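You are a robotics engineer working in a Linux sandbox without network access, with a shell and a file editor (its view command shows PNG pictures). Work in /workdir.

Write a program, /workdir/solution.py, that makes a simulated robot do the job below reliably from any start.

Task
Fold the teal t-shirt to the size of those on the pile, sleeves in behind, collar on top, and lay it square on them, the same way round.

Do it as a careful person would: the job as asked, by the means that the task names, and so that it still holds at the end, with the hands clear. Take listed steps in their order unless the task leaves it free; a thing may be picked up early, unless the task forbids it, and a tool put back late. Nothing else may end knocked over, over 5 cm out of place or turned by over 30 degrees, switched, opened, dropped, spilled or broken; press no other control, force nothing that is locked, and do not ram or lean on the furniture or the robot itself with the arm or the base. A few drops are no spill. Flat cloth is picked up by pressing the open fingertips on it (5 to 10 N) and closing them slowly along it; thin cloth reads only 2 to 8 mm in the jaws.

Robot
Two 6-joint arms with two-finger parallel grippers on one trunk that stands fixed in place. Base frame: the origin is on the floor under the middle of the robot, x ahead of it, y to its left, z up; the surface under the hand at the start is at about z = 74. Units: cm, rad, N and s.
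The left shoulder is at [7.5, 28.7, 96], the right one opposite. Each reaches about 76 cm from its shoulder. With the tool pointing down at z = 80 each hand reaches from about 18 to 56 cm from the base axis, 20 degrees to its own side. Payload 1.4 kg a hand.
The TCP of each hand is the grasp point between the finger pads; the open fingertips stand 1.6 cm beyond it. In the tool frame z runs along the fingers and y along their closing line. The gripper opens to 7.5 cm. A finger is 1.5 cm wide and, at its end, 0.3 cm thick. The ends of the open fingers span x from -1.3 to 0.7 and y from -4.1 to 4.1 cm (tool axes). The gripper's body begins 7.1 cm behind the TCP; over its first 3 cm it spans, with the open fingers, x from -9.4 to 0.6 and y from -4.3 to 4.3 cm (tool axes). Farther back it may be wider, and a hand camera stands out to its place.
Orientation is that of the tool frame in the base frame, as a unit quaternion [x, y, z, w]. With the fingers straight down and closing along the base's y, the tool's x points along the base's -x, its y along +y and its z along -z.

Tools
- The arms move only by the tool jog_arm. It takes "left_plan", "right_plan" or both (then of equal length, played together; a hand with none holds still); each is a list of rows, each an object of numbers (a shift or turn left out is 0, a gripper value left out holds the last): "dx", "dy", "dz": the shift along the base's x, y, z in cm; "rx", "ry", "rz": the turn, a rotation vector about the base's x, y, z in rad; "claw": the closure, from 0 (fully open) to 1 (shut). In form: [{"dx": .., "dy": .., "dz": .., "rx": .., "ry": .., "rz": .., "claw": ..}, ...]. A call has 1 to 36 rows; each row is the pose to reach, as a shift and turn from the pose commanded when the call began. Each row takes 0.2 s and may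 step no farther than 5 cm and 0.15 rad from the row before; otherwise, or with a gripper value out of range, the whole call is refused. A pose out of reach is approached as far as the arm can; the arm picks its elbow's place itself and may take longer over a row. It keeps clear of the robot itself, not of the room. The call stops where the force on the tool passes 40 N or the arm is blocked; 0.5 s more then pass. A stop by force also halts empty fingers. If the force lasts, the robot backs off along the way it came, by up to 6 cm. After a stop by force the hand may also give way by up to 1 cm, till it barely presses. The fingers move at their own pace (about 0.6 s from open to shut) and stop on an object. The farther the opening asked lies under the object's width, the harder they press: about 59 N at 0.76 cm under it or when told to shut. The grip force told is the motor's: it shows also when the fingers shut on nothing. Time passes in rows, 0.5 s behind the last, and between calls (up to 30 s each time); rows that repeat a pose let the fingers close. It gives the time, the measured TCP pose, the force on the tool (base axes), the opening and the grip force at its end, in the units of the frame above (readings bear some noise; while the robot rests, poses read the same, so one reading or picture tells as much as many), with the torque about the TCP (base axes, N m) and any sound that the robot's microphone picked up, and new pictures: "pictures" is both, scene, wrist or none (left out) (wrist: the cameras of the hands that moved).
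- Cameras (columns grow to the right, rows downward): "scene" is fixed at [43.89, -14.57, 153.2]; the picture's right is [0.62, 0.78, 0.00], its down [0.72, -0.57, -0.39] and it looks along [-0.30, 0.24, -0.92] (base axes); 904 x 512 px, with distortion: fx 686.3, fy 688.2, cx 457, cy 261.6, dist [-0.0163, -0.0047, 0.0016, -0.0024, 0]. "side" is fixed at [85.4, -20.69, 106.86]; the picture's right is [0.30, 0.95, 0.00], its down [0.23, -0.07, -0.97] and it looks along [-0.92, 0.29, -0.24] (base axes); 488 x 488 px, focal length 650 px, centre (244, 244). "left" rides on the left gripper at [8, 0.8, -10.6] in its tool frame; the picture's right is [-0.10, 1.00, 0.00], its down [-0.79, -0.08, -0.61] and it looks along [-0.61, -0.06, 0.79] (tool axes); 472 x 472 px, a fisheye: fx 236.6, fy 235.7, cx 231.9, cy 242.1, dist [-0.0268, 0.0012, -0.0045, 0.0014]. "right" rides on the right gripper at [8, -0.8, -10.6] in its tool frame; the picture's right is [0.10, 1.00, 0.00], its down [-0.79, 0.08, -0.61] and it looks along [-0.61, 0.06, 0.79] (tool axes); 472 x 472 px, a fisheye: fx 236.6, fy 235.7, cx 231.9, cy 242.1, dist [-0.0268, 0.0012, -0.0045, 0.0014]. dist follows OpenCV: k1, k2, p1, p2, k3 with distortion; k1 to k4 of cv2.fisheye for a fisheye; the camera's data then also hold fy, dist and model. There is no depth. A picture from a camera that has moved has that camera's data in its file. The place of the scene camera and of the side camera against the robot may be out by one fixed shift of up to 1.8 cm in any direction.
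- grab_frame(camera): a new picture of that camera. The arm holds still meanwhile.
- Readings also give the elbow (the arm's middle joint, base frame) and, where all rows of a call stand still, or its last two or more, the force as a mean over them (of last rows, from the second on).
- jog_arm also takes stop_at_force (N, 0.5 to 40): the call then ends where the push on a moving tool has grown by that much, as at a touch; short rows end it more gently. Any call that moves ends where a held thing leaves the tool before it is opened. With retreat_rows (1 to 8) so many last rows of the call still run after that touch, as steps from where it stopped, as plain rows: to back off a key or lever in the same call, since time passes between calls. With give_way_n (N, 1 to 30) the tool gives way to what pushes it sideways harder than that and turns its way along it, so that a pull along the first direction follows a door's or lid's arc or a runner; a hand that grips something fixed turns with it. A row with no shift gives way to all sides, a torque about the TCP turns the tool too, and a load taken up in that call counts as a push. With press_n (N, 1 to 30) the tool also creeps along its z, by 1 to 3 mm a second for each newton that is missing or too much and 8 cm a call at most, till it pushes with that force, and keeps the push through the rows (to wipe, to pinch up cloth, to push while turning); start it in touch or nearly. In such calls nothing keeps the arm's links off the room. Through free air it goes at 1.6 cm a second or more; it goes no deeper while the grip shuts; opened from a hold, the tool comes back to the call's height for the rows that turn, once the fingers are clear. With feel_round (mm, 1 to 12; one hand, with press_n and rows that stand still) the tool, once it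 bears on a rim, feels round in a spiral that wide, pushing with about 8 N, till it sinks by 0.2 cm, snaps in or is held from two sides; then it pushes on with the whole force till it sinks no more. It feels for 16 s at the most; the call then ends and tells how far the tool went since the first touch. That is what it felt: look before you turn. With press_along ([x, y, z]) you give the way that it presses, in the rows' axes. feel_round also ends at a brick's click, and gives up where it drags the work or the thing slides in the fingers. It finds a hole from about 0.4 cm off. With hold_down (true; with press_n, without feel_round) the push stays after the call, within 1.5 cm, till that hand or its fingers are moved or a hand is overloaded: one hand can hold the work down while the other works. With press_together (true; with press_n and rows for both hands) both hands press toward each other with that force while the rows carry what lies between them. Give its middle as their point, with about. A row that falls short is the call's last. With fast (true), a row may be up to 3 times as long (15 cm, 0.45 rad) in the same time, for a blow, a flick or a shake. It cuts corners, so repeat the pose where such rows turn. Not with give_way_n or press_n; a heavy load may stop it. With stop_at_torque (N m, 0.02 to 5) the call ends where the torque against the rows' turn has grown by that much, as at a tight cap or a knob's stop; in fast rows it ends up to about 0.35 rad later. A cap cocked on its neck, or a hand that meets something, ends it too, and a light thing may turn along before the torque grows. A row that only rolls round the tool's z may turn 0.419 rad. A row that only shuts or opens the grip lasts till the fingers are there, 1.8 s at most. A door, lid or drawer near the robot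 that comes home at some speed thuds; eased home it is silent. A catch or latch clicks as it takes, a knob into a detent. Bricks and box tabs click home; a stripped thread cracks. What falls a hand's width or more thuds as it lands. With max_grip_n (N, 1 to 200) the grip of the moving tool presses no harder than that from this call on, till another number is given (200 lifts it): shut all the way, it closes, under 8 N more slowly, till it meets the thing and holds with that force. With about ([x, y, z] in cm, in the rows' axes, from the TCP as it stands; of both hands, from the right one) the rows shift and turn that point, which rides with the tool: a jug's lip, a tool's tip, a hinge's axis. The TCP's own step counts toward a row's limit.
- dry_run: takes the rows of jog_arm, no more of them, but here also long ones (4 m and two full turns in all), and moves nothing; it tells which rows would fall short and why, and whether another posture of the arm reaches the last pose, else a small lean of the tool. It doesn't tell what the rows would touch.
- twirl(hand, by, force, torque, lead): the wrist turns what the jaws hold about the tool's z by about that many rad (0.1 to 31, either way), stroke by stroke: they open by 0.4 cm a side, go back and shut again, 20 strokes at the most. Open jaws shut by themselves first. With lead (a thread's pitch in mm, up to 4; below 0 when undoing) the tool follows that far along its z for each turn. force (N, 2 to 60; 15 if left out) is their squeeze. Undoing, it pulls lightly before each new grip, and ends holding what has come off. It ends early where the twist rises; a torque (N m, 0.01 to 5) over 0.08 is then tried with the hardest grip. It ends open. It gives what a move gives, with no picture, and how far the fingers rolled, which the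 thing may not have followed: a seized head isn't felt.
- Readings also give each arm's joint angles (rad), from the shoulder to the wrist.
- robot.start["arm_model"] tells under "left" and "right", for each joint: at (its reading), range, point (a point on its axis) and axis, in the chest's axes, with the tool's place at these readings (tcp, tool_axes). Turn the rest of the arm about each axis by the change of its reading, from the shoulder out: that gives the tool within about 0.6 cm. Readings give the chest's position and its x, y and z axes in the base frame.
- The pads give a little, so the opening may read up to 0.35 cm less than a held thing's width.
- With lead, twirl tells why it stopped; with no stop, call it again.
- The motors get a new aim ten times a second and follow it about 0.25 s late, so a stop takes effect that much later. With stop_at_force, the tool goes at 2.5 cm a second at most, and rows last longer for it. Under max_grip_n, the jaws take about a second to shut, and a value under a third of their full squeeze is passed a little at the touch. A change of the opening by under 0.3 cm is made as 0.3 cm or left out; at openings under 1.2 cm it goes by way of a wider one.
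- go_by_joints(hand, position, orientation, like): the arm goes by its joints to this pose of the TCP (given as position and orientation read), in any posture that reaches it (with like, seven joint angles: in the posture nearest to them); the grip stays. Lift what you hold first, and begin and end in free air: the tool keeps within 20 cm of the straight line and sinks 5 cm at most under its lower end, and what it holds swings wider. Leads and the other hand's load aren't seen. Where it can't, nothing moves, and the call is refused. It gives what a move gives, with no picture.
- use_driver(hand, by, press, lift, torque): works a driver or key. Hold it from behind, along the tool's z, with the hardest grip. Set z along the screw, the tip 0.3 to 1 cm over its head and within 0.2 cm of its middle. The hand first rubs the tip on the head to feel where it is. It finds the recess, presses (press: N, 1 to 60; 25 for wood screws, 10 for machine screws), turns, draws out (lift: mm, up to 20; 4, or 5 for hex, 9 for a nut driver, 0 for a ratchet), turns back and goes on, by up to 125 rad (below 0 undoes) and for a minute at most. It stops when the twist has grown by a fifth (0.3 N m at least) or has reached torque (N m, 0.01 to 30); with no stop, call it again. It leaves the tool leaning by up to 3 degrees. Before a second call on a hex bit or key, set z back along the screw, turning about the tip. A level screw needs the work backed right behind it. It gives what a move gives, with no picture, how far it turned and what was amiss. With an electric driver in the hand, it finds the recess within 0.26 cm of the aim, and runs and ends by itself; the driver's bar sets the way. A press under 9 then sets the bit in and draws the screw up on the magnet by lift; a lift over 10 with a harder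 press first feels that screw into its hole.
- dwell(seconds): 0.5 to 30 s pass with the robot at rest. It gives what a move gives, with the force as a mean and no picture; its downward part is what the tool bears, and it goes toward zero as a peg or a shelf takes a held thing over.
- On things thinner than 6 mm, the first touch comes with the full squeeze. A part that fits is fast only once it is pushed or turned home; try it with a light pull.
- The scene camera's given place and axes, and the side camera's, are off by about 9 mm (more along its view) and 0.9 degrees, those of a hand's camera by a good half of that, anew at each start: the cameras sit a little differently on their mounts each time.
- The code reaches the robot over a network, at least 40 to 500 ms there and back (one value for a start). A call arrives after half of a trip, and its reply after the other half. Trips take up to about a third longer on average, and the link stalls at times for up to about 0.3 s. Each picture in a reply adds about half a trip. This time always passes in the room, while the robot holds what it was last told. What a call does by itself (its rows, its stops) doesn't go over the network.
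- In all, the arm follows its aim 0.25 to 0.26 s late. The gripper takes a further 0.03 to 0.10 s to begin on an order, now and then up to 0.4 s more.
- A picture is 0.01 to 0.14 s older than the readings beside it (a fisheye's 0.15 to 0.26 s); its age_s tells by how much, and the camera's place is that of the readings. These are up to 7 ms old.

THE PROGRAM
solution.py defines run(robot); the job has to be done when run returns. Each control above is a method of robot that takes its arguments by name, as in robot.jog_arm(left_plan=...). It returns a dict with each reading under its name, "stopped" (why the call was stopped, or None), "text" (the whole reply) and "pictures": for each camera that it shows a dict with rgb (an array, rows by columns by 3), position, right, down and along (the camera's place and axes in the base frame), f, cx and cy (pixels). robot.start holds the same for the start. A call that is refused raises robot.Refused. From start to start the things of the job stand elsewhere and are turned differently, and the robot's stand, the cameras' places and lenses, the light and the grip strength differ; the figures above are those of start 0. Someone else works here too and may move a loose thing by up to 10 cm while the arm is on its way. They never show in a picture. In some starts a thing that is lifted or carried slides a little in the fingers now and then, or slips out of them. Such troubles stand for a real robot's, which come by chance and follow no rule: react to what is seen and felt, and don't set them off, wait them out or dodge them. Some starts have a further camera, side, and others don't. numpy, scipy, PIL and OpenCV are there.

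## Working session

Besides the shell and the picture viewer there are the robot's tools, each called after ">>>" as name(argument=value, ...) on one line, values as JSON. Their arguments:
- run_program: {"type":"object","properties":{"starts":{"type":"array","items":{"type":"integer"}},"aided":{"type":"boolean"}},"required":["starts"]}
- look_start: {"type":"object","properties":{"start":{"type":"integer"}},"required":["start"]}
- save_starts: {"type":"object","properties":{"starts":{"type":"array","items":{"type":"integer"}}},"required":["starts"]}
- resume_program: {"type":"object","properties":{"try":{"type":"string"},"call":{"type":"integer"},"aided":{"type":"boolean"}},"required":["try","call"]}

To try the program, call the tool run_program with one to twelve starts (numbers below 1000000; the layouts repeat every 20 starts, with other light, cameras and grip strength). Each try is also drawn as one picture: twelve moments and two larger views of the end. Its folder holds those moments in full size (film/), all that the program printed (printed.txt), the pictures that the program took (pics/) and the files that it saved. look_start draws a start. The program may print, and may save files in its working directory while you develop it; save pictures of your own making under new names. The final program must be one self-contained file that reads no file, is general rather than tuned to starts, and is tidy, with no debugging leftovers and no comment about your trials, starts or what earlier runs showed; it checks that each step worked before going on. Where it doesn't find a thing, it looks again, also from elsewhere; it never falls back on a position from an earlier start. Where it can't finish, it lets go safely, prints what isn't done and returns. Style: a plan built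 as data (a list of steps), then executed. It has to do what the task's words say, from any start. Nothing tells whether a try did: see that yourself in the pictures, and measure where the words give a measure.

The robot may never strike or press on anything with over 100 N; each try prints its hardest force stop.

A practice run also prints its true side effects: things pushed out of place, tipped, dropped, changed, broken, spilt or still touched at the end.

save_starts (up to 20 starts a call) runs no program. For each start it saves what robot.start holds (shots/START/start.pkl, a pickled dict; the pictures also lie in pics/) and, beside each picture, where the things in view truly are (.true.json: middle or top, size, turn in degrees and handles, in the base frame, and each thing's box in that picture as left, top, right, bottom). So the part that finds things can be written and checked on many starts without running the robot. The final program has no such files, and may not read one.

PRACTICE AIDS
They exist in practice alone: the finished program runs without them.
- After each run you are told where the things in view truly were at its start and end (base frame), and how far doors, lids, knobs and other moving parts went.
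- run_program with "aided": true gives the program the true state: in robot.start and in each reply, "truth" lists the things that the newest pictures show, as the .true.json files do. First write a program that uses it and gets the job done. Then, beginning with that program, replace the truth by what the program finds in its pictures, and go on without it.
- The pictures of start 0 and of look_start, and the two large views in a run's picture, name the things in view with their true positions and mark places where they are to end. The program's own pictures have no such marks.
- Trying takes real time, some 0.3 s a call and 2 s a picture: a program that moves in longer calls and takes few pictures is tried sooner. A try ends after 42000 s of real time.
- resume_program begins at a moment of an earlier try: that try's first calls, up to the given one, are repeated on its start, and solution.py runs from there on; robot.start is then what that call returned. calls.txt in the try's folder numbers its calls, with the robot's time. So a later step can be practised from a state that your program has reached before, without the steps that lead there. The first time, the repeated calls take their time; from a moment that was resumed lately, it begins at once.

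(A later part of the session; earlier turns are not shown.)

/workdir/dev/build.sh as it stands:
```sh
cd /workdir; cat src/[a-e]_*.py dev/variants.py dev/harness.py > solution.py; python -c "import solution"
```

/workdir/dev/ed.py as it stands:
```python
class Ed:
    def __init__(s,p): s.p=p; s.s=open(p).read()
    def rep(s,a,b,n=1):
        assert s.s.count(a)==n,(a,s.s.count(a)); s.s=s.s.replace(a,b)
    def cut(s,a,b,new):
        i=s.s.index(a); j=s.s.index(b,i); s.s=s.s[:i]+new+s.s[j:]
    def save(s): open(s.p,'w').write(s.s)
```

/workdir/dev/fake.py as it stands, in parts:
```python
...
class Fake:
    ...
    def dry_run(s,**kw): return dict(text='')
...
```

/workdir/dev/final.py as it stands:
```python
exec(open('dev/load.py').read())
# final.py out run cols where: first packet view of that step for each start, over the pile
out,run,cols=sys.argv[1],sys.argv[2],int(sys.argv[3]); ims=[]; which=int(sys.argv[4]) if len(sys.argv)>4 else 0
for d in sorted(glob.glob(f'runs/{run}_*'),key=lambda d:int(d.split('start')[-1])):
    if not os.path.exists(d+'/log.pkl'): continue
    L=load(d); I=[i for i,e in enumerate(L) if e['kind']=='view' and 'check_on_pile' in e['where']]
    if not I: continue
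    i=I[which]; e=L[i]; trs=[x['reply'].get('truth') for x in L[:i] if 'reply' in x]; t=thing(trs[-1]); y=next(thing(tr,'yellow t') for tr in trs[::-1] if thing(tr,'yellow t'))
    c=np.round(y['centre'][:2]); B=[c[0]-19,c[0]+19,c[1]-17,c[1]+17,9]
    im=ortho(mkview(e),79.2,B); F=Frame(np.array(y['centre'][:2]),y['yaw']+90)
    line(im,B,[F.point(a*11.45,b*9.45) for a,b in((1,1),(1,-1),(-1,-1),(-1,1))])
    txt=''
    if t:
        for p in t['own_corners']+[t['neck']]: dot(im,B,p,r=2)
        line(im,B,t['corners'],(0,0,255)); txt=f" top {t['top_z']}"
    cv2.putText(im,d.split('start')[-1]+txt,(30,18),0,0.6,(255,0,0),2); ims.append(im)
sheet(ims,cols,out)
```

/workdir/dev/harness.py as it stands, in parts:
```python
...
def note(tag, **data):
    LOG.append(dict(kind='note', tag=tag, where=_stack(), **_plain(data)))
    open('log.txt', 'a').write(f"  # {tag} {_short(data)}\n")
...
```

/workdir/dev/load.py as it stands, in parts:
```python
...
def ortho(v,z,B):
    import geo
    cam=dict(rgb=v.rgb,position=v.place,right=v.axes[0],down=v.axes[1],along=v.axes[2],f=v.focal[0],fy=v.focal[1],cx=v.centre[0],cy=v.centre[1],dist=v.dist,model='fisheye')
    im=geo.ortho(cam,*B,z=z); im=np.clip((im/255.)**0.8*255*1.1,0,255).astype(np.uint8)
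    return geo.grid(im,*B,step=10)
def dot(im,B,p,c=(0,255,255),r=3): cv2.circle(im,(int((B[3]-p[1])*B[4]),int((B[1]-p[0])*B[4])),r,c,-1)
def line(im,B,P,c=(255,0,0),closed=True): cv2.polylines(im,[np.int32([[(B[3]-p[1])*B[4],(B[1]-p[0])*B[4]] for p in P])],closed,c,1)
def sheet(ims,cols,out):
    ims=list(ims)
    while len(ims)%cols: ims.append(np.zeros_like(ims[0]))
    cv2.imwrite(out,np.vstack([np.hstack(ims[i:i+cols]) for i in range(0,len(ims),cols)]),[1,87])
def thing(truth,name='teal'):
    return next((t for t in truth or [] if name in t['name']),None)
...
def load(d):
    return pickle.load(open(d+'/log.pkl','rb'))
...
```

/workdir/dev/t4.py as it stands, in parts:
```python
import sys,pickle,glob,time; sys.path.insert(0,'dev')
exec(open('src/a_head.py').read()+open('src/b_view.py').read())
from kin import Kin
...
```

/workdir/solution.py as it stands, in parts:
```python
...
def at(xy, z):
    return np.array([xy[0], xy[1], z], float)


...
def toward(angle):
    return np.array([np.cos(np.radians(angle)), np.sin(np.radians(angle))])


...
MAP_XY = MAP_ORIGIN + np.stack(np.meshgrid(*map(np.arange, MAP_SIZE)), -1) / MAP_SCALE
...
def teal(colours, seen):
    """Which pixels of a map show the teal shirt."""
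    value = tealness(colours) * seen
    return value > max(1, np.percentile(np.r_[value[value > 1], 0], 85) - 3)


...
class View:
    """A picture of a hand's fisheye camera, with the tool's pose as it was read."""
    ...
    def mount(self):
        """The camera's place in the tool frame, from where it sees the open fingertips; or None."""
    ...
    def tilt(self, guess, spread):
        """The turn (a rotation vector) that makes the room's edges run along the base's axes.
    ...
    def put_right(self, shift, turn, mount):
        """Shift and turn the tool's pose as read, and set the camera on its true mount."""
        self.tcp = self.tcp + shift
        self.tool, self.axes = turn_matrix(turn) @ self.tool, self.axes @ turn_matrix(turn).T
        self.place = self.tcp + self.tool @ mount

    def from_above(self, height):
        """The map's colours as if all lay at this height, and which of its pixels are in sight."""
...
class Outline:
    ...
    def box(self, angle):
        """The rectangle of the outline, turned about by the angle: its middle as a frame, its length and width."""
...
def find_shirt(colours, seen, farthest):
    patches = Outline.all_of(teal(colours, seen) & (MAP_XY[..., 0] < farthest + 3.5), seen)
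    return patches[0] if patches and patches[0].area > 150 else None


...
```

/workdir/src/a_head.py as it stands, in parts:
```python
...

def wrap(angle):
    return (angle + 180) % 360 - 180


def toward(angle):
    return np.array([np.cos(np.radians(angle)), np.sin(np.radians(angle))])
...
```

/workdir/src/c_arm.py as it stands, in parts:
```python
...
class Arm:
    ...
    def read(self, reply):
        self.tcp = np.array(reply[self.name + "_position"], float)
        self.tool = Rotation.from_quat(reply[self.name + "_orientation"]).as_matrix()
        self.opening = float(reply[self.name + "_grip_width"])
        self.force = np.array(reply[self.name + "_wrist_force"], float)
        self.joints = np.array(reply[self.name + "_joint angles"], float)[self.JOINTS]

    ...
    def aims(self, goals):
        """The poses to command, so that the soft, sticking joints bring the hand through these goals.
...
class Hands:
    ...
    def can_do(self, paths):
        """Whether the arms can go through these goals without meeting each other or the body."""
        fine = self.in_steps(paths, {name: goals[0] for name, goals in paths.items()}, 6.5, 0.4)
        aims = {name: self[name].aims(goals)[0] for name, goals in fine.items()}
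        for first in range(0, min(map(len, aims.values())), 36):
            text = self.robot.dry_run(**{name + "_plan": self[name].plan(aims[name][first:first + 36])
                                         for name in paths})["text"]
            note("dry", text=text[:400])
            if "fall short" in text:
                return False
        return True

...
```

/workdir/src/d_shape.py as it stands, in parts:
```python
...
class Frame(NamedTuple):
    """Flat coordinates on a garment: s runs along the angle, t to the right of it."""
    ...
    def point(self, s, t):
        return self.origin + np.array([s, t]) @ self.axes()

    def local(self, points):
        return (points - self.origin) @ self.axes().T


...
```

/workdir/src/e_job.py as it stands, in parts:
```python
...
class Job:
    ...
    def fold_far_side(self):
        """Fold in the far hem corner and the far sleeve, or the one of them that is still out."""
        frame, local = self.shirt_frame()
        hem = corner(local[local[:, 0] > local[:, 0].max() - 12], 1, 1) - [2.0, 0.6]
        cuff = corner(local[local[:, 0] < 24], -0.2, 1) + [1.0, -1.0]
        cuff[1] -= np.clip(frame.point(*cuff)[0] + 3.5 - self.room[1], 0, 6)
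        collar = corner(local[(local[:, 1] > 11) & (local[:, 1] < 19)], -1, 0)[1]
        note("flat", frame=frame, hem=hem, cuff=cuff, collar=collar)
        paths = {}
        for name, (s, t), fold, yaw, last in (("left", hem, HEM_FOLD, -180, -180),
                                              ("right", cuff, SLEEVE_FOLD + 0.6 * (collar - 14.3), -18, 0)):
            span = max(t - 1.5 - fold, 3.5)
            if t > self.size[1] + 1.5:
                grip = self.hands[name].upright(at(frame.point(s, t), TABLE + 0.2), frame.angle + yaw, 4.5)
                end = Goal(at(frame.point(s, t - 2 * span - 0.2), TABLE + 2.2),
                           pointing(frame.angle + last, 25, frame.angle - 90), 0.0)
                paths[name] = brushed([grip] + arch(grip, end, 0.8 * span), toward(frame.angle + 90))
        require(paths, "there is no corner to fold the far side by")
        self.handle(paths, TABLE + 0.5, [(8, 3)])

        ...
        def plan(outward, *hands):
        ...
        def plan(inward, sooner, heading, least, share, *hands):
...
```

View /workdir/runs/039_start7187/film.png

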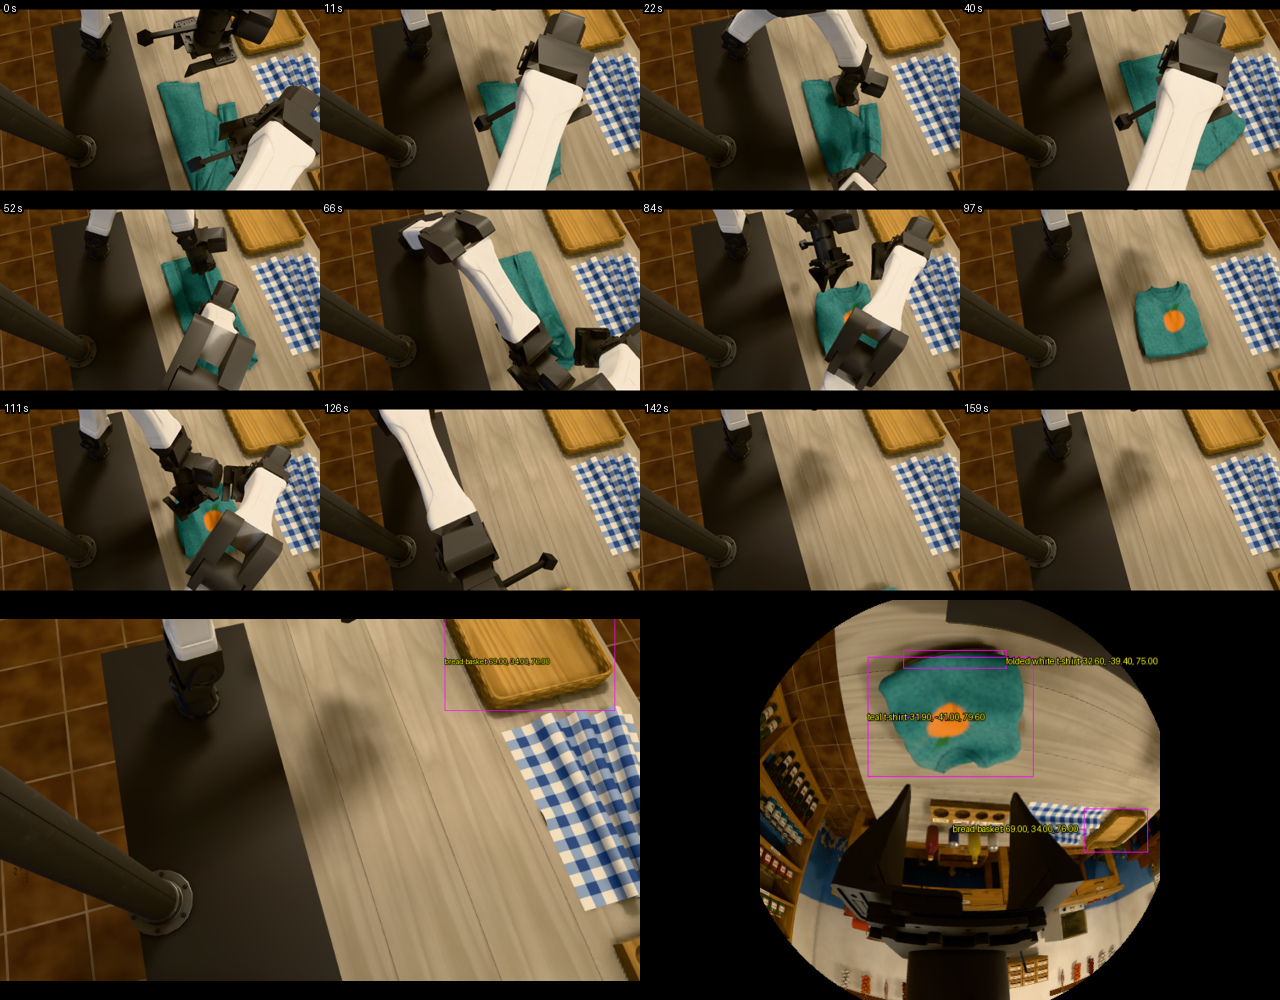

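```bash
cd /workdir; cat > dev/sv.py <<'EOF'
exec(open('dev/load.py').read())
R=[]
for run in sys.argv[1:]:
  for d in sorted(glob.glob(f'runs/{run}_*')):
    L=load(d); trs=[x['reply'].get('truth') for x in L if 'reply' in x]
    t=next(thing(tr) for tr in trs[::-1] if thing(tr)); y=next(thing(tr,'yellow t') for tr in trs[::-1] if thing(tr,'yellow t'))
    F=Frame(np.array(y['centre'][:2]),y['yaw']+90); own=F.local(np.array(t['own_corners'])[:,:2])
    g=lambda tag:[e for e in L if e.get('tag')==tag]
    R.append([int(d[-4:])%20,int(d[-4:]),g('place')[0]['room'][1],g('place')[0]['near'],g('laid')[-1]['sleeve']-g('flat')[0]['cuff'][1],*own[:,1],*own[:,0],g('halved')[-1]['width'],*(F.local(np.array(t['neck'][:2]))-[11.45,0])])
print('lay n room near inset | t: hemL hemR slv1 slv2 | s: ... | width neck')
for r in sorted(R,key=lambda r:r[4]): print('%2d %d'%tuple(r[:2]),' '.join('%5.1f'%v for v in r[2:]))
EOF
python dev/sv.py 037 038 039
```

```text
lay n room near inset | t: hemL hemR slv1 slv2 | s: ... | width neck
 9 6569  66.2  28.0   1.0  -6.4   1.9  -2.5   0.3   5.4   4.2   4.3   0.3  21.0  -0.5   0.8
10 6590  66.2  28.0   1.0  -4.6   4.9  -4.6   1.5   5.6   5.0   3.2   1.1  20.6  -0.1   1.9
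13 6853  71.0  28.2   1.0  -4.9   4.0  -4.1   1.4   3.9   4.5   3.8   1.8  20.2  -0.1   0.4
 9 7049  66.0  28.0   1.0  -4.4   5.0  -4.1   1.0   4.8   5.4   2.6  -0.1  19.9  -1.2  -2.0
15 7095  66.5  28.0   1.0  -5.6   3.2  -2.5   0.6   5.3   4.7   1.4   1.2  20.6  -0.6   0.7
15 6615  66.0  28.0   1.0  -6.3   5.1  -2.7  -0.5   6.8   5.5   2.7   0.7  20.3  -0.5  -0.5
10 7070  65.8  28.0   1.0  -6.4   3.9  -2.2   0.7   5.0   4.5   3.1   1.3  21.2  -0.3  -0.2
11 6651  71.0  28.2   1.0  -5.3   3.9  -2.4   0.9   4.6   4.3   3.7   0.5  20.8  -0.3   0.3
11 6951  70.8  28.0   1.0  -5.2   3.2  -1.2   1.8   5.7   5.5   5.2   0.9  19.6  -0.3   0.5
14 6674  62.2  27.2   1.0  -5.7   5.6  -4.0  -0.9   5.2   4.2   3.7   1.5  21.0  -0.0  -1.0
 0 6480  66.8  28.0   1.0  -6.1   3.3  -2.0   0.8   6.7   5.3   3.0   1.4  20.0   0.0   0.2
 6 6546  66.2  28.0   1.0  -5.3   4.8  -2.6   0.3   5.3   4.6   2.4   0.9  20.5  -0.8   1.1
 4 6504  66.5  28.0   1.0  -4.8   4.7  -2.1   0.4   5.7   3.9   4.0   1.5  21.0  -0.8   0.5
 2 6742  71.0  28.2   1.0  -4.0   3.8  -2.5  -1.8   5.5   5.2   4.4   0.2  21.4   0.1   0.4
 0 6960  66.0  28.0   1.0  -5.8   2.5  -2.4  -0.4   4.9   2.8   2.1   0.7  20.1   0.0  -0.6
 6 7026  66.8  28.0   1.0  -4.8   3.8  -3.0   0.1   5.4   5.1   2.9   0.6  20.0  -0.1  -0.8
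18 7158  71.5  28.2   1.0  -3.0   6.6  -0.8   1.7   6.0   3.7   1.4   0.3  20.5  -1.1   0.3
 3 6763  66.0  28.0   1.0  -4.8   2.6  -1.4   1.0   5.2   4.3   4.7   1.5  20.7   0.0   0.1
18 6878  71.8  28.2   1.0  -3.8   3.1  -3.6   1.9   4.3   3.5   3.4   1.2  20.2  -1.0   0.4
 4 6984  66.8  28.0   1.0  -5.8   3.2  -4.0  -0.5   5.0   3.6   3.9   0.6  20.7  -0.1   0.3
 8 6808  66.0  28.0   1.1  -5.4   4.7  -5.9  -0.1   6.2   6.2   3.3   2.3  19.8   0.4  -1.0
17 7117  61.5  26.7   1.2  -2.5   4.7   1.4  -0.0   5.2   4.1   3.6   0.8  21.3  -0.0   0.5
 5 6525  62.0  27.0   1.2  -4.3   3.1  -4.5   1.2   4.1   4.4   3.1   1.1  20.0  -1.1   0.3
 5 7005  62.0  27.0   1.5  -4.2   4.2  -3.2  -0.4   4.6   5.1   2.1   0.7  20.8  -0.4   0.6
17 6637  61.2  26.7   1.5  -2.4   5.1   2.1   1.5   3.9   5.2   2.3   1.2  20.5  -0.2   1.1
19 7179  61.8  26.8   1.7  -4.9   2.6  -0.9  -0.5   5.8   5.5   2.8   1.3  21.5  -0.1   0.4
 1 6721  60.8  26.7   1.8  -6.6   3.8  -1.3  -0.3   5.1   5.3   2.0   0.4  20.6  -0.7  -0.7
19 6719  61.8  26.8   1.8  -6.3   2.6  -2.3  -3.4   6.6   5.5   3.8  -0.2  21.5  -0.6  -1.4
14 6934  61.5  26.7   2.0  -5.2   5.3  -1.0   1.2   4.8   3.4   3.1   1.8  21.0   0.4  -0.4
19 6919  61.2  26.7   2.0  -4.6   5.3  -0.7  -1.5   6.7   4.5   2.6   0.7  22.0   0.0   1.2
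12 6832  62.0  27.0   2.2  -4.4   6.1  -2.2  -0.1   6.0   3.8   2.3   1.3  21.0  -0.3  -0.2
 7 6787  57.0  26.7   6.5  -4.3   3.3   7.2   0.8   5.4   3.9   1.4   1.2  20.9  -0.5   0.0
16 6896  56.8  26.7   6.8  -6.7   3.8   4.7  -1.6   7.1   4.9   1.9   2.0  20.5   0.3  -1.2
 7 7187  57.0  26.7   6.8  -4.2   3.5  10.8   0.2   5.1   4.2   0.0  -0.1  21.5  -2.5   1.3
16 6696  56.2  26.7   6.8   4.8   4.0   6.0  -0.7 -12.0   4.0   3.0   0.3  21.0  -0.5   1.3
16 7136  56.2  26.7   6.8  -5.3   5.6   7.5  -2.0   5.7   3.3   2.1   0.3  21.0   0.4   0.1
```

```bash
cd /workdir; cat > /tmp/e.py <<'EOF'
exec(open('dev/ed.py').read()); e=Ed('src/e_job.py')
e.rep('cuff[1] -= np.clip(frame.point(*cuff)[0] + 3.5 - self.room[1], 0, 6)','cuff[1] -= np.clip(frame.point(*cuff)[0] + 2.4 - self.room[1], 0, 6)    # not over what else lies there')
e.save()
e=Ed('src/c_arm.py')
e.rep('''            text = self.robot.dry_run(**{name + "_plan": self[name].plan(aims[name][first:first + 36])
                                         for name in paths})["text"]
''','''            plans = {name + "_plan": self[name].plan(aims[name][first:first + 36]) for name in paths}
            try:
                text = self.robot.dry_run(**plans)["text"]
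            except self.robot.Refused:
                return False
''')
e.save()
EOF
python /tmp/e.py
cat > dev/final_build.sh <<'EOF'
cd /workdir; cat src/[a-e]_*.py | grep -v 'note(' > ${1:-solution.py}; python -m py_compile ${1:-solution.py}
EOF
sh dev/final_build.sh /tmp/final.py; python -m pyflakes /tmp/final.py 2>&1 | head; awk 'length>120{print FILENAME": "FNR": "length}' /tmp/final.py; wc /tmp/final.py
python - <<'EOF'
import ast,re,collections
src=open('/tmp/final.py').read(); t=ast.parse(src)
words=collections.Counter(re.findall(r'[A-Za-z_]\w*',src))
for n in ast.walk(t):
    if isinstance(n,(ast.FunctionDef,ast.ClassDef)) and words[n.name]<2: print('unused def',n.name)
    if isinstance(n,ast.Name) and isinstance(n.ctx,ast.Store) and words[n.id]<2: print('unused',n.id,n.lineno)
    if isinstance(n,ast.Attribute) and isinstance(n.ctx,ast.Store) and words[n.attr]<2: print('unused attr',n.attr,n.lineno)
for f in ast.walk(t):
    if isinstance(f,ast.FunctionDef):
        st={n.id for n in ast.walk(f) if isinstance(n,ast.Name) and isinstance(n.ctx,ast.Store)}|{a.arg for a in f.args.args}
        ld={n.id for n in ast.walk(f) if isinstance(n,ast.Name) and isinstance(n.ctx,ast.Load)}
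        if st-ld-{'_','self'}: print(f.name,st-ld-{'_','self'})
EOF
cat dev/fake.py
```

```text
python3.13: No module named pyflakes
 1202  8132 64813 /tmp/final.py
unused def wrap
unused def __getitem__
# kinematic stand-in: canned flat shapes, no physics; only to catch coding errors
import sys,pickle,os,copy; sys.path.insert(0,'/workdir'); import numpy as np, cv2
import solution as S; sys.path.insert(0,'/workdir/dev'); import cm
from scipy.spatial.transform import Rotation
num=int(sys.argv[1]); start=pickle.load(open(f'/workdir/shots/4/start.pkl','rb'))
d=f'/tmp/fake_start{num}'; os.makedirs(d,exist_ok=True); os.chdir(d); open('log.txt','w')
def poly(P): return np.int32([[(x+20)*4,(y+100)*4] for x,y in P])
F=S.Frame(np.array([35.,-14]),90); PF=S.Frame(np.array([28.,-32]),10)
def fr(P,F=F): return [F.point(*p) for p in P]
STATES=[[(33.5,19),(42,18),(47,16.5),(44.5,5),(49,2),(51,7),(56.5,7),(52,-5),(44,-15),(36,-22),(32,-22),(30.5,-19)],
 fr([(-1.5,-5.2),(0,0),(-1.5,5.2),(2.1,13.4),(8,26),(15.5,21.5),(16,16.7),(41.1,16.5),(41.1,-9),(0.7,-9.3)]),
 fr([(-1.5,-5.2),(0,0),(-1.5,5.2),(0.7,9.4),(41.1,9),(41.1,-9),(0.7,-9.3)]),
 fr([(25,-5.2),(23.5,0),(25,5.2),(23,9.4),(3,9),(3,-9),(23,-9.3)]),
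 fr([(0,-9),(0,9),(21,9),(23,5),(22,0),(23,-5),(21,-9)],PF),
 fr([(0,-9),(0,9),(21,9),(23,5),(22,0),(23,-5),(21,-9)],S.Frame(PF.point(2,1),4)),
 fr([(0,-9),(0,9),(21,9),(23,5),(22,0),(23,-5),(21,-9)],PF)]
class Fake:
    class Refused(Exception): pass
    def __init__(s):
        s.start=copy.deepcopy(start); s.arms={h:S.Arm(h,start) for h in S.HANDS}; s.t=0; s.state=0
        s.cmd={h:(a.tcp,a.tool) for h,a in s.arms.items()}
        s.cam={h:start['pictures'][h] for h in S.HANDS}
        s.rel={h:((np.array(c['position'])-s.cmd[h][0])@s.cmd[h][1],np.array([c[n] for n in('right','down','along')])@s.cmd[h][1]) for h,c in s.cam.items()}
        s.start['pictures']={h:s.pic(h) for h in S.HANDS}
    def pic(s,h):
        a=s.arms[h]; c=dict(s.cam[h]); c['position']=a.tcp+a.tool@s.rel[h][0]; c['right'],c['down'],c['along']=s.rel[h][1]@a.tool.T
        m=np.zeros((800,600,3),np.uint8); m[:]=(120,70,30); m[160:640,160:480]=(200,180,150)
        cv2.fillPoly(m,[poly(fr([(0,-9),(0,9),(21.5,9),(21.5,-9)],PF))],(230,175,30)); cv2.circle(m,tuple(map(int,poly([PF.point(8,0)])[0])),15,(240,130,70),-1)
        cv2.fillPoly(m,[poly(STATES[min(s.state,6)])],(40,140,125))
        if s.state==3: cv2.circle(m,tuple(map(int,poly([F.point(12.5+3*(s.t<70),0)])[0])),14,(240,130,70),-1)
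        v=S.View.__new__(S.View); v.focal=np.array([c['f'],c['fy']]); v.centre=np.array([c['cx'],c['cy']]); v.dist=np.array(c['dist']); v.axes=np.array([c['right'],c['down'],c['along']])
        r=v.rays(np.stack(np.meshgrid(np.arange(472.),np.arange(472.)),-1)); k=(75-c['position'][2])/np.minimum(r[...,2],-1e-3)
        c['rgb']=cv2.remap(m,np.float32((c['position'][0]+k*r[...,0]+20)*4),np.float32((c['position'][1]+k*r[...,1]+100)*4),1); return c
    def reply(s):
        r=dict(truth=[],time_s=round(s.t,1),stopped=None,text='',pictures={})
        for h,a in s.arms.items():
            r.update({h+'_position':a.tcp.round(2).tolist(),h+'_orientation':Rotation.from_matrix(a.tool).as_quat(),h+'_grip_width':a.opening,h+'_joint angles':np.insert(a.joints,2,0),h+'_wrist_force':[0,0,9],h+'_grasp_force':0})
        return r
    def grab_frame(s,camera): s.t+=0.3; r=s.reply(); r['pictures']={camera:s.pic(camera)} if camera in S.HANDS else {}; return r
    def dwell(s,seconds): return s.reply()
    def dry_run(s,**kw): return dict(text='')
    def jog_arm(s,**kw):
        opened=False; Q={h:[a.joints] for h,a in s.arms.items()}
        for h,a in s.arms.items():
            if h+'_plan' not in kw: continue
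            assert 1<=len(kw[h+'_plan'])<=36
            p0,R0=s.cmd[h]; lp,lR=p0,R0
            for row in kw[h+'_plan']:
                p=p0+[row['dx'],row['dy'],row['dz']]; R=S.turn_matrix([row['rx'],row['ry'],row['rz']])@R0
                assert np.linalg.norm(p-lp)<=5 and np.linalg.norm(S.turn_vector(R@lR.T))<=0.15; lp,lR=p,R
                q,miss,_=a.solve(S.Goal(p+S.TIP*R[:,2],R,0),a.joints)
                if miss>1.5: print('unreachable',h,p,miss)
                e=q-a.joints; a.joints=np.where(e>a.LAG_UP,q-a.LAG_UP,np.where(e<-a.LAG_DOWN,q+a.LAG_DOWN,a.joints))
                tip,tool=a.truly(a.joints)[:2]
                if tip[2]<74.2: a.joints=a.solve(S.Goal(S.at(tip,74.2),tool,0),a.joints)[0]
                Q[h].append(q); w=max(0.3,7.5*(1-row['claw'])); opened|=a.opening<0.5 and w>0.5 and h=='right'; a.opening=w
            s.cmd[h]=(p,R); a.tcp,a.tool=a.forward(a.joints)[:2]; n=len(kw[h+'_plan'])
        c=[cm.clearance(s.arms,{h:q[min(i,len(q)-1)] for h,q in Q.items()}) for i in range(n+1)]; c=np.array([(a,min(b.values())) for a,b in c])
        if c.min()<1.5: print('tight',S._stack(),c.min(0).round(1),c.argmin(0),n)
        s.state+=opened; s.t+=0.2*n+0.8
        return s.reply()
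S.View.mount=lambda s:None
S.run(Fake()); print(open('log.txt').read()[-int(sys.argv[2]):])
```

```bash
cd /workdir; cat > /tmp/e.py <<'EOF'
exec(open('dev/ed.py').read()); e=Ed('src/a_head.py')
e.rep('''def wrap(angle):
    return (angle + 180) % 360 - 180


''','')
e.save()
EOF
python /tmp/e.py; sh dev/build.sh; python dev/fake.py 4 10; sh dev/final_build.sh; grep -n -i "note\|traceback\|truth" solution.py; cat runs/039_start7187/pics/097_right.json; head -5 runs/039_start7187/calls.txt; cat dev/end.py; python -c "
print([100000+20*k+l for k,l in enumerate([1,2,3,7,8,11,12,13,14,16,18,19])])"
```

```text
Not done: lay the shirt square on the pile (it has not the pile's size).
.0, 0.0]}

3:Lengths are in cm in the robot's base frame, angles in degrees unless noted.
{"position": [18.48, -41.37, 110.13], "right": [-0.1329, 0.9901, 0.044], "down": [0.6678, 0.0566, 0.7423], "along": [0.7325, 0.128, -0.6687], "f": 236.6, "cx": 231.9, "cy": 242.1, "fy": 235.7, "dist": [-0.0268, 0.0012, -0.0045, 0.0014], "model": "fisheye", "age_s": 0.221}1 2.8 s jog_arm
2 3.1 s grab_frame
3 4.9 s jog_arm
4 5.2 s grab_frame
5 7.5 s jog_arm
exec(open('dev/load.py').read())
# end.py RUN: the last look at the shirt on the pile, and how it has moved on the pile since it was laid
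ims=[]; S=((1,-1),(1,1),(-1,1),(-1,-1))
def state(L,i):
    trs=[x['reply'].get('truth') for x in L[:i] if 'reply' in x]; t=next(thing(tr) for tr in trs[::-1] if thing(tr)); y=next(thing(tr,'yellow t') for tr in trs[::-1] if thing(tr,'yellow t'))
    F=Frame(np.array(y['centre'][:2]),y['yaw']+90); c=F.local(np.array(t['corners'])[:,:2]); return F,t,np.array([corner(c,a,b) for a,b in S])
for d in sorted(glob.glob(f'runs/{sys.argv[1]}_*')):
    L=load(d); I=[i for i,e in enumerate(L) if e['kind']=='view']; P=[i for i in I if 'check_on_pile' in L[i]['where']]
    if not P: continue
    F0,_,c0=state(L,P[0]); F,t,c=state(L,I[-1]); o=np.round(F.origin); B=[o[0]-17,o[0]+17,o[1]-17,o[1]+17,9]; im=ortho(mkview(L[I[-1]]),79.4,B)
    line(im,B,[F.point(a*11.45,b*9.45) for a,b in S]); cv2.putText(im,d[-4:],(30,18),0,0.6,(255,0,0),2); ims.append(im)
    print(d[-4:],'moved',' '.join('%4.1f,%4.1f'%tuple(p) for p in c-c0),'top',t['top_z'],'open',t['lies_open'])
sheet(ims,4,'view/g.jpg')
[100001, 100022, 100043, 100067, 100088, 100111, 100132, 100153, 100174, 100196, 100218, 100239]
```

>>> run_program(starts=[100001,100022,100043,100067,100088,100111,100132,100153,100174,100196,100218,100239], aided=false)

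```text
start 100001: the program ran to its end; ended at 155 s after 68 calls; force stops 0; side effects: none; picture: runs/040_start100001/film.png
truly, at the start (base frame, cm): teal t-shirt middle [35.4, 1.2, 75.2], its own corners (two of the hem, then the upper outer ends) [[38.2, 19.5, 75.1], [34.6, 15.7, 74.2], [48.2, 9.2, 74.9], [39.3, -7.7, 74.6]], the middle of its top edge [41.2, -15.5, 74.2], 47% lying open; folded yellow t-shirt middle [37.7, -45.8, 77.1], turned -79.0 degrees; folded white t-shirt middle [37.7, -44.8, 75.0], turned -81.0 degrees; wooden cruet stand middle [68.6, -39.0, 75.3], turned 90.0 degrees
truly, at the end (base frame, cm): teal t-shirt middle [35.2, -44.9, 79.4], its own corners (two of the hem, then the upper outer ends) [[41.5, -40.0, 79.2], [41.5, -47.5, 79.0], [38.7, -41.8, 78.6], [36.1, -43.6, 79.3]], the middle of its top edge [47.2, -44.1, 78.3], 31% lying open; folded yellow t-shirt middle [37.3, -45.3, 77.1], turned -80.0 degrees; folded white t-shirt middle [37.2, -44.3, 75.0], turned -83.0 degrees
The shirt lies folded on the pile.

start 100022: the program ran to its end; ended at 137 s after 68 calls; force stops 0; side effects: none; picture: runs/040_start100022/film.png
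truly, at the start (base frame, cm): teal t-shirt middle [46.5, -1.5, 75.2], its own corners (two of the hem, then the upper outer ends) [[50.9, 16.5, 75.1], [46.9, 13.0, 74.2], [59.9, 5.4, 74.8], [49.7, -10.7, 74.6]], the middle of its top edge [50.9, -18.7, 74.2], 47% lying open; folded yellow t-shirt middle [42.2, -40.6, 77.1], turned -84.0 degrees; folded white t-shirt middle [42.2, -39.9, 75.0], turned -87.0 degrees
truly, at the end (base frame, cm): teal t-shirt middle [41.6, -38.8, 79.5], its own corners (two of the hem, then the upper outer ends) [[48.4, -34.0, 79.7], [47.7, -43.0, 79.1], [45.2, -37.3, 79.5], [43.0, -38.0, 79.9]], the middle of its top edge [53.4, -38.1, 78.3], 30% lying open; folded yellow t-shirt middle [42.5, -39.9, 77.1], turned -90.0 degrees; folded white t-shirt middle [42.3, -39.3, 75.0], turned -92.0 degrees
The shirt lies folded on the pile.

start 100043: the program ran to its end; ended at 148 s after 70 calls; force stops 0; side effects: none; picture: runs/040_start100043/film.png
truly, at the start (base frame, cm): teal t-shirt middle [42.8, 2.5, 75.2], its own corners (two of the hem, then the upper outer ends) [[45.0, 20.9, 75.1], [41.5, 16.9, 74.2], [55.3, 11.0, 74.8], [47.0, -6.3, 74.6]], the middle of its top edge [49.2, -14.0, 74.2], 46% lying open; folded yellow t-shirt middle [48.0, -37.9, 77.1], turned -122.0 degrees; folded white t-shirt middle [47.8, -37.1, 75.0], turned -124.0 degrees
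truly, at the end (base frame, cm): teal t-shirt middle [46.6, -37.0, 79.6], its own corners (two of the hem, then the upper outer ends) [[54.7, -36.1, 79.5], [49.6, -44.8, 79.8], [52.4, -37.7, 78.8], [47.3, -38.1, 79.4]], the middle of its top edge [57.3, -42.3, 78.3], 31% lying open; folded yellow t-shirt middle [48.0, -36.6, 77.1], turned -120.0 degrees; folded white t-shirt middle [47.9, -36.2, 75.0], turned -120.0 degrees; wooden cruet stand middle [73.6, -34.0, 75.3], turned 90.0 degrees
The shirt lies folded on the pile.

start 100067: the program ran to its end; ended at 152 s after 77 calls; force stops 0; side effects: none; picture: runs/040_start100067/film.png
truly, at the start (base frame, cm): teal t-shirt middle [30.7, -2.2, 75.2], its own corners (two of the hem, then the upper outer ends) [[36.2, 15.5, 75.1], [32.0, 12.2, 74.2], [44.5, 3.9, 74.9], [33.3, -11.6, 74.6]], the middle of its top edge [34.0, -19.6, 74.2], 47% lying open; folded yellow t-shirt middle [32.5, -40.8, 77.1], turned -71.0 degrees; folded white t-shirt middle [32.3, -40.3, 75.0], turned -74.0 degrees; checked napkin middle [68.9, -0.5, 75.3], its own corners [[83.1, 14.2, 74.0], [57.3, 17.0, 74.0], [58.0, -17.0, 74.0], [74.2, -18.6, 74.0]], 65% lying open
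truly, at the end (base frame, cm): teal t-shirt middle [31.2, -39.0, 79.8], its own corners (two of the hem, then the upper outer ends) [[35.3, -32.8, 79.4], [35.7, -40.3, 79.1], [36.7, -41.4, 79.3], [32.8, -30.8, 79.5]], the middle of its top edge [42.7, -36.0, 78.3], 29% lying open; folded yellow t-shirt middle [32.6, -39.4, 77.1], turned -74.0 degrees; folded white t-shirt middle [32.5, -39.2, 75.0], turned -75.0 degrees; bread basket middle [69.0, 34.0, 76.0], turned 90.0 degrees
The shirt lies folded on the pile.

start 100088: the program ran to its end; ended at 160 s after 68 calls; force stops 0; side effects: none; picture: runs/040_start100088/film.png
truly, at the start (base frame, cm): teal t-shirt middle [42.7, -8.5, 75.2], its own corners (two of the hem, then the upper outer ends) [[49.6, 8.7, 75.1], [45.2, 5.8, 74.2], [57.0, -3.6, 74.8], [44.5, -18.1, 74.6]], the middle of its top edge [44.6, -26.1, 74.2], 47% lying open; folded yellow t-shirt middle [38.4, -49.8, 77.1], turned -105.0 degrees; folded white t-shirt middle [38.2, -49.6, 75.0], turned -107.0 degrees
truly, at the end (base frame, cm): teal t-shirt middle [37.7, -48.0, 79.6], its own corners (two of the hem, then the upper outer ends) [[46.8, -46.6, 79.1], [41.6, -54.6, 78.9], [40.8, -53.0, 79.0], [39.4, -49.1, 80.2]], the middle of its top edge [48.8, -50.8, 78.4], 28% lying open; folded yellow t-shirt middle [38.6, -48.5, 77.1], turned -110.0 degrees; folded white t-shirt middle [38.3, -48.3, 75.0], turned -111.0 degrees
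The shirt lies folded on the pile.

start 100111: the program ran to its end; ended at 144 s after 75 calls; force stops 0; side effects: none; picture: runs/040_start100111/film.png
truly, at the start (base frame, cm): teal t-shirt middle [36.6, -11.9, 75.2], its own corners (two of the hem, then the upper outer ends) [[40.3, 6.3, 75.1], [36.5, 2.6, 74.2], [49.8, -4.5, 74.9], [40.1, -21.0, 74.6]], the middle of its top edge [41.6, -28.9, 74.2], 47% lying open; folded yellow t-shirt middle [50.4, -49.9, 77.1], turned -87.0 degrees; folded white t-shirt middle [50.5, -49.5, 75.0], turned -89.0 degrees
truly, at the end (base frame, cm): teal t-shirt middle [50.8, -48.5, 79.6], its own corners (two of the hem, then the upper outer ends) [[57.6, -43.5, 79.6], [56.6, -53.1, 79.0], [55.5, -43.7, 79.9], [52.5, -48.6, 79.4]], the middle of its top edge [62.8, -47.8, 78.3], 29% lying open; folded yellow t-shirt middle [51.2, -47.9, 77.1], turned -88.0 degrees; folded white t-shirt middle [51.2, -47.9, 75.0], turned -90.0 degrees
The shirt lies folded on the pile.

start 100132: the program ran to its end; ended at 158 s after 76 calls; force stops 0; side effects: none; picture: runs/040_start100132/film.png
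truly, at the start (base frame, cm): teal t-shirt middle [30.5, -2.2, 75.2], its own corners (two of the hem, then the upper outer ends) [[37.9, 14.8, 75.1], [33.4, 12.0, 74.2], [44.9, 2.4, 74.9], [32.0, -11.8, 74.6]], the middle of its top edge [31.9, -19.9, 74.2], 47% lying open; folded yellow t-shirt middle [38.1, -39.6, 77.1], turned -104.0 degrees; folded white t-shirt middle [38.0, -39.4, 75.0], turned -106.0 degrees; wooden cruet stand middle [68.6, -39.0, 75.3], turned 90.0 degrees
truly, at the end (base frame, cm): teal t-shirt middle [38.0, -37.2, 79.6], its own corners (two of the hem, then the upper outer ends) [[47.5, -34.9, 79.2], [41.0, -45.0, 78.6], [38.6, -36.9, 78.6], [40.7, -38.1, 79.5]], the middle of its top edge [49.4, -41.1, 78.3], 30% lying open; folded yellow t-shirt middle [38.3, -38.6, 77.1], turned -107.0 degrees; folded white t-shirt middle [38.3, -38.4, 75.0], turned -107.0 degrees; wooden cruet stand middle [68.6, -39.0, 75.3], turned 90.0 degrees
The shirt lies folded on the pile.

start 100153: the program ran to its end; ended at 156 s after 68 calls; force stops 0; side effects: none; picture: runs/040_start100153/film.png
truly, at the start (base frame, cm): teal t-shirt middle [47.9, -3.9, 75.2], its own corners (two of the hem, then the upper outer ends) [[57.4, 12.0, 75.1], [52.6, 9.8, 74.2], [62.8, -1.2, 74.9], [48.2, -13.7, 74.6]], the middle of its top edge [47.0, -21.6, 74.2], 47% lying open; folded yellow t-shirt middle [45.6, -40.3, 77.1], turned -91.0 degrees; folded white t-shirt middle [45.4, -40.1, 75.0], turned -93.0 degrees
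truly, at the end (base frame, cm): teal t-shirt middle [44.4, -40.7, 79.6], its own corners (two of the hem, then the upper outer ends) [[50.7, -34.6, 79.2], [51.7, -46.4, 79.9], [47.6, -38.7, 78.8], [46.8, -41.4, 79.5]], the middle of its top edge [56.3, -42.0, 78.3], 30% lying open; folded yellow t-shirt middle [45.5, -39.6, 77.1], turned -89.0 degrees; folded white t-shirt middle [45.5, -39.7, 75.0], turned -90.0 degrees
The shirt lies folded on the pile.

start 100174: the program ran to its end; ended at 138 s after 69 calls; force stops 0; side effects: none; picture: runs/040_start100174/film.png
truly, at the start (base frame, cm): teal t-shirt middle [31.9, 2.0, 75.2], its own corners (two of the hem, then the upper outer ends) [[37.0, 19.8, 75.1], [33.0, 16.5, 74.2], [45.6, 8.4, 74.8], [34.6, -7.4, 74.6]], the middle of its top edge [35.5, -15.3, 74.2], 47% lying open; folded yellow t-shirt middle [42.6, -34.2, 77.1], turned -68.0 degrees; folded white t-shirt middle [42.4, -33.8, 75.0], turned -71.0 degrees
truly, at the end (base frame, cm): teal t-shirt middle [41.7, -33.4, 79.6], its own corners (two of the hem, then the upper outer ends) [[45.2, -27.1, 79.1], [48.1, -35.8, 79.2], [44.9, -30.8, 78.7], [44.7, -32.5, 79.3]], the middle of its top edge [53.6, -30.1, 78.1], 31% lying open; folded yellow t-shirt middle [42.1, -33.2, 77.1], turned -70.0 degrees; folded white t-shirt middle [42.0, -33.2, 75.0], turned -71.0 degrees; wooden cruet stand middle [68.6, -29.0, 75.3], turned 90.0 degrees
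The shirt lies folded on the pile.

start 100196: the program ran to its end; ended at 145 s after 74 calls; force stops 0; side effects: none; picture: runs/040_start100196/film.png
truly, at the start (base frame, cm): teal t-shirt middle [31.4, 3.2, 75.2], its own corners (two of the hem, then the upper outer ends) [[38.2, 20.4, 75.1], [33.8, 17.5, 74.2], [45.7, 8.2, 74.8], [33.2, -6.4, 74.6]], the middle of its top edge [33.4, -14.4, 74.2], 47% lying open; folded yellow t-shirt middle [38.2, -41.2, 77.1], turned -76.0 degrees; folded white t-shirt middle [38.0, -40.3, 75.0], turned -78.0 degrees; wooden cruet stand middle [63.6, -34.0, 75.3], turned 90.0 degrees
truly, at the end (base frame, cm): teal t-shirt middle [36.8, -41.3, 79.4], its own corners (two of the hem, then the upper outer ends) [[41.6, -34.4, 79.4], [43.5, -44.3, 79.0], [37.4, -47.2, 79.4], [37.9, -40.6, 78.9]], the middle of its top edge [49.4, -39.9, 78.3], 32% lying open; folded yellow t-shirt middle [37.8, -40.6, 77.1], turned -78.0 degrees; folded white t-shirt middle [37.8, -40.1, 75.0], turned -79.0 degrees; bread basket middle [69.0, 34.0, 76.0], turned 90.0 degrees; wooden cruet stand middle [63.6, -34.0, 75.3], turned 90.0 degrees
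The shirt lies folded on the pile.

start 100218: the program ran to its end; ended at 143 s after 70 calls; force stops 0; side effects: none; picture: runs/040_start100218/film.png
truly, at the start (base frame, cm): teal t-shirt middle [46.9, 3.5, 75.2], its own corners (two of the hem, then the upper outer ends) [[50.9, 21.6, 75.1], [47.0, 18.0, 74.2], [60.2, 10.7, 74.8], [50.2, -5.7, 74.6]], the middle of its top edge [51.6, -13.6, 74.2], 47% lying open; folded yellow t-shirt middle [41.9, -34.5, 77.1], turned -84.0 degrees; folded white t-shirt middle [41.9, -33.8, 75.0], turned -86.0 degrees
truly, at the end (base frame, cm): teal t-shirt middle [41.4, -34.0, 79.6], its own corners (two of the hem, then the upper outer ends) [[47.6, -29.3, 79.4], [47.6, -37.9, 79.3], [45.9, -29.4, 79.7], [43.8, -35.4, 79.4]], the middle of its top edge [52.8, -34.0, 78.3], 29% lying open; folded yellow t-shirt middle [41.9, -33.7, 77.1], turned -87.0 degrees; folded white t-shirt middle [42.1, -33.5, 75.0], turned -88.0 degrees
The shirt lies folded on the pile.

start 100239: the program ran to its end; ended at 172 s after 77 calls; force stops 0; side effects: none; picture: runs/040_start100239/film.png
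truly, at the start (base frame, cm): teal t-shirt middle [36.5, 5.4, 75.2], its own corners (two of the hem, then the upper outer ends) [[45.9, 21.4, 75.1], [41.1, 19.2, 74.2], [51.4, 8.2, 74.8], [36.9, -4.4, 74.6]], the middle of its top edge [35.7, -12.3, 74.2], 47% lying open; folded yellow t-shirt middle [40.2, -39.7, 77.1], turned -112.0 degrees; folded white t-shirt middle [40.0, -38.9, 75.0], turned -114.0 degrees; wooden cruet stand middle [68.6, -34.0, 75.3], turned 90.0 degrees
truly, at the end (base frame, cm): teal t-shirt middle [40.8, -37.9, 79.4], its own corners (two of the hem, then the upper outer ends) [[48.8, -34.8, 79.2], [44.3, -43.4, 79.0], [44.5, -38.8, 78.7], [44.1, -36.9, 79.3]], the middle of its top edge [51.7, -42.9, 78.8], 33% lying open; folded yellow t-shirt middle [41.1, -38.2, 77.1], turned -113.0 degrees; folded white t-shirt middle [40.8, -37.6, 75.0], turned -113.0 degrees; wooden cruet stand middle [68.6, -34.0, 75.3], turned 90.0 degrees
The shirt lies folded on the pile.
```

```bash
cd /workdir; cp solution.py old/final_040.py; cat > dev/fin.py <<'EOF'
exec(open('dev/load.py').read())
# fin.py RUN < rows "start  shirt_x shirt_y  neck_x neck_y  pile_x pile_y yaw": the last picture of unaided tries, measured
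A=np.array([[0.10,1,0],[-0.79,0.08,-0.61],[-0.61,0.06,0.79]]); A=Rotation.from_matrix(A).as_matrix()
ims=[]; S=((1,-1),(1,1),(-1,1),(-1,-1))
print('start   length width fill rough turn | middle s,t | neck s,t | edges back,front,left,right')
for row in sys.stdin.read().strip().splitlines():
    n,mx,my,nx,ny,px,py,yaw=map(float,row.split()); d=f'runs/{sys.argv[1]}_start{int(n)}'
    f=sorted(glob.glob(d+'/pics/*_right.png'))[-1]; p=json.load(open(f[:-4]+'.json')); p['rgb']=cv2.imread(f)[...,::-1].copy()
    axes=np.array([p[k] for k in('right','down','along')]); tool=axes.T@A; tcp=np.array(p['position'])-tool@[8,-0.8,-10.6]
    v=View(p,tcp,tool,7.5); m=v.mount(); m=np.array([8,-0.8,-10.6]) if m is None else m
    v.put_right(np.zeros(3),v.tilt(v.tilt(np.zeros(3),3.5)[0],0.5)[0],m); F=Frame(np.array([px,py]),yaw+90)
    o=find_shirt(*v.from_above(79.5),99)
    v.place=v.place+at(np.array([mx,my])+0.25*toward(F.angle)-o.centre,0)       # the true middle fixes the camera's place
    col,seen=v.from_above(79.5); o=find_shirt(col,seen,99); box,l,w=o.box(F.angle); loc=box.local(MAP_XY)
    inner=(cv2.erode(np.uint8(teal(col,seen)&o.mask),np.ones((9,9)))>0)&(loc[...,0]<l/2-6.5)&(loc[...,0]>-l/2+2.5)
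    g=np.log(col[...,1].astype(np.float32)+col[...,2]+5); W=inner.astype(np.float32); bl=lambda s: cv2.GaussianBlur(g*W,(0,0),s)/(cv2.GaussianBlur(W,(0,0),s)+1e-6)
    lo,hi=np.percentile(F.local(o.points),[2,98],axis=0)
    print(int(n),' %5.1f %5.1f %5.2f %4.1f %4.0f |'%(l,w,o.area/l/w,100*(bl(1.6)-bl(9))[inner].std(),box.angle-F.angle),F.local(np.array([mx,my])),F.local(np.array([nx,ny]))-[11.45,0],np.array([-lo[0]-11.45,hi[0]-11.45,-lo[1]-9.45,hi[1]-9.45]))
    c=np.round(F.origin); B=[c[0]-17,c[0]+17,c[1]-17,c[1]+17,9]; im=ortho(v,79.5,B)
    line(im,B,[F.point(a*11.45,b*9.45) for a,b in S]); dot(im,B,(nx,ny),(0,0,255),2); cv2.putText(im,str(int(n)),(30,18),0,0.6,(255,0,0),2); ims.append(im)
sheet(ims,4,'view/g.jpg')
EOF
cat > runs/040.txt <<'EOF'
100001 35.2 -44.9 47.2 -44.1 37.3 -45.3 -80
100022 41.6 -38.8 53.4 -38.1 42.5 -39.9 -90
100043 46.6 -37.0 57.3 -42.3 48.0 -36.6 -120
100067 31.2 -39.0 42.7 -36.0 32.6 -39.4 -74
100088 37.7 -48.0 48.8 -50.8 38.6 -48.5 -110
100111 50.8 -48.5 62.8 -47.8 51.2 -47.9 -88
100132 38.0 -37.2 49.4 -41.1 38.3 -38.6 -107
100153 44.4 -40.7 56.3 -42.0 45.5 -39.6 -89
100174 41.7 -33.4 53.6 -30.1 42.1 -33.2 -70
100196 36.8 -41.3 49.4 -39.9 37.8 -40.6 -78
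100218 41.4 -34.0 52.8 -34.0 41.9 -33.7 -87
100239 40.8 -37.9 51.7 -42.9 41.1 -38.2 -113
EOF
python dev/fin.py 040 < runs/040.txt
```

```text
start   length width fill rough turn | middle s,t | neck s,t | edges back,front,left,right
100001   22.3  20.3  0.94  3.6    1 | [-2.  -0.8] [-1.5  0.5] [ 1.4 -1.5  1.4  0.2]
100022   21.8  19.6  0.95  3.4    2 | [-0.9 -1.1] [-0.6 -1.8] [ 0.1 -0.9  1.4 -0.3]
100043   22.4  20.7  0.94  2.0    1 | [-1.  1.] [-0.5  0.3] [ 0.4 -0.7 -0.1  2.2]
100067   21.8  19.1  0.92  5.1    1 | [-1.2 -0.8] [-0.8 -0.5] [ 0.6 -1.3  1.7 -1. ]
100088   21.2  18.7  0.95  2.5    3 | [-1.  -0.2] [-1.1 -1.3] [-0.2 -1.3  0.5  0.1]
100111   21.2  19.5  0.71  4.6    4 | [-0.4  0.6] [0.1 0.3] [-1.2 -0.5  0.9  0.7]
100132   22.0  19.6  0.94  2.4   -4 | [-0.7 -1.3] [-0.1 -0.9] [ 0.3 -1.   2.4 -1. ]
100153   21.5  20.2  0.94  3.7   -1 | [-1.1  1.1] [-0.7  2.6] [ 0.1 -1.1 -0.5  1.9]
100174   21.4  19.7  0.95  3.8    3 | [-0.4  0.1] [0.4 1. ] [-0.5 -0.9  0.5  0.9]
100196   22.5  20.5  0.94  3.6    0 | [-1.1  0.5] [0.  1.7] [ 0.5 -0.6  0.4  1.5]
100218   21.1  19.5  0.95  3.9    0 | [-0.5  0.3] [-0.6  0.9] [-0.7 -0.7  0.3  0.5]
100239   21.9  21.8  0.92  3.0    0 | [-0.4 -0.2] [0.1 0.2] [-0.4 -0.4  1.8  1.3]
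```

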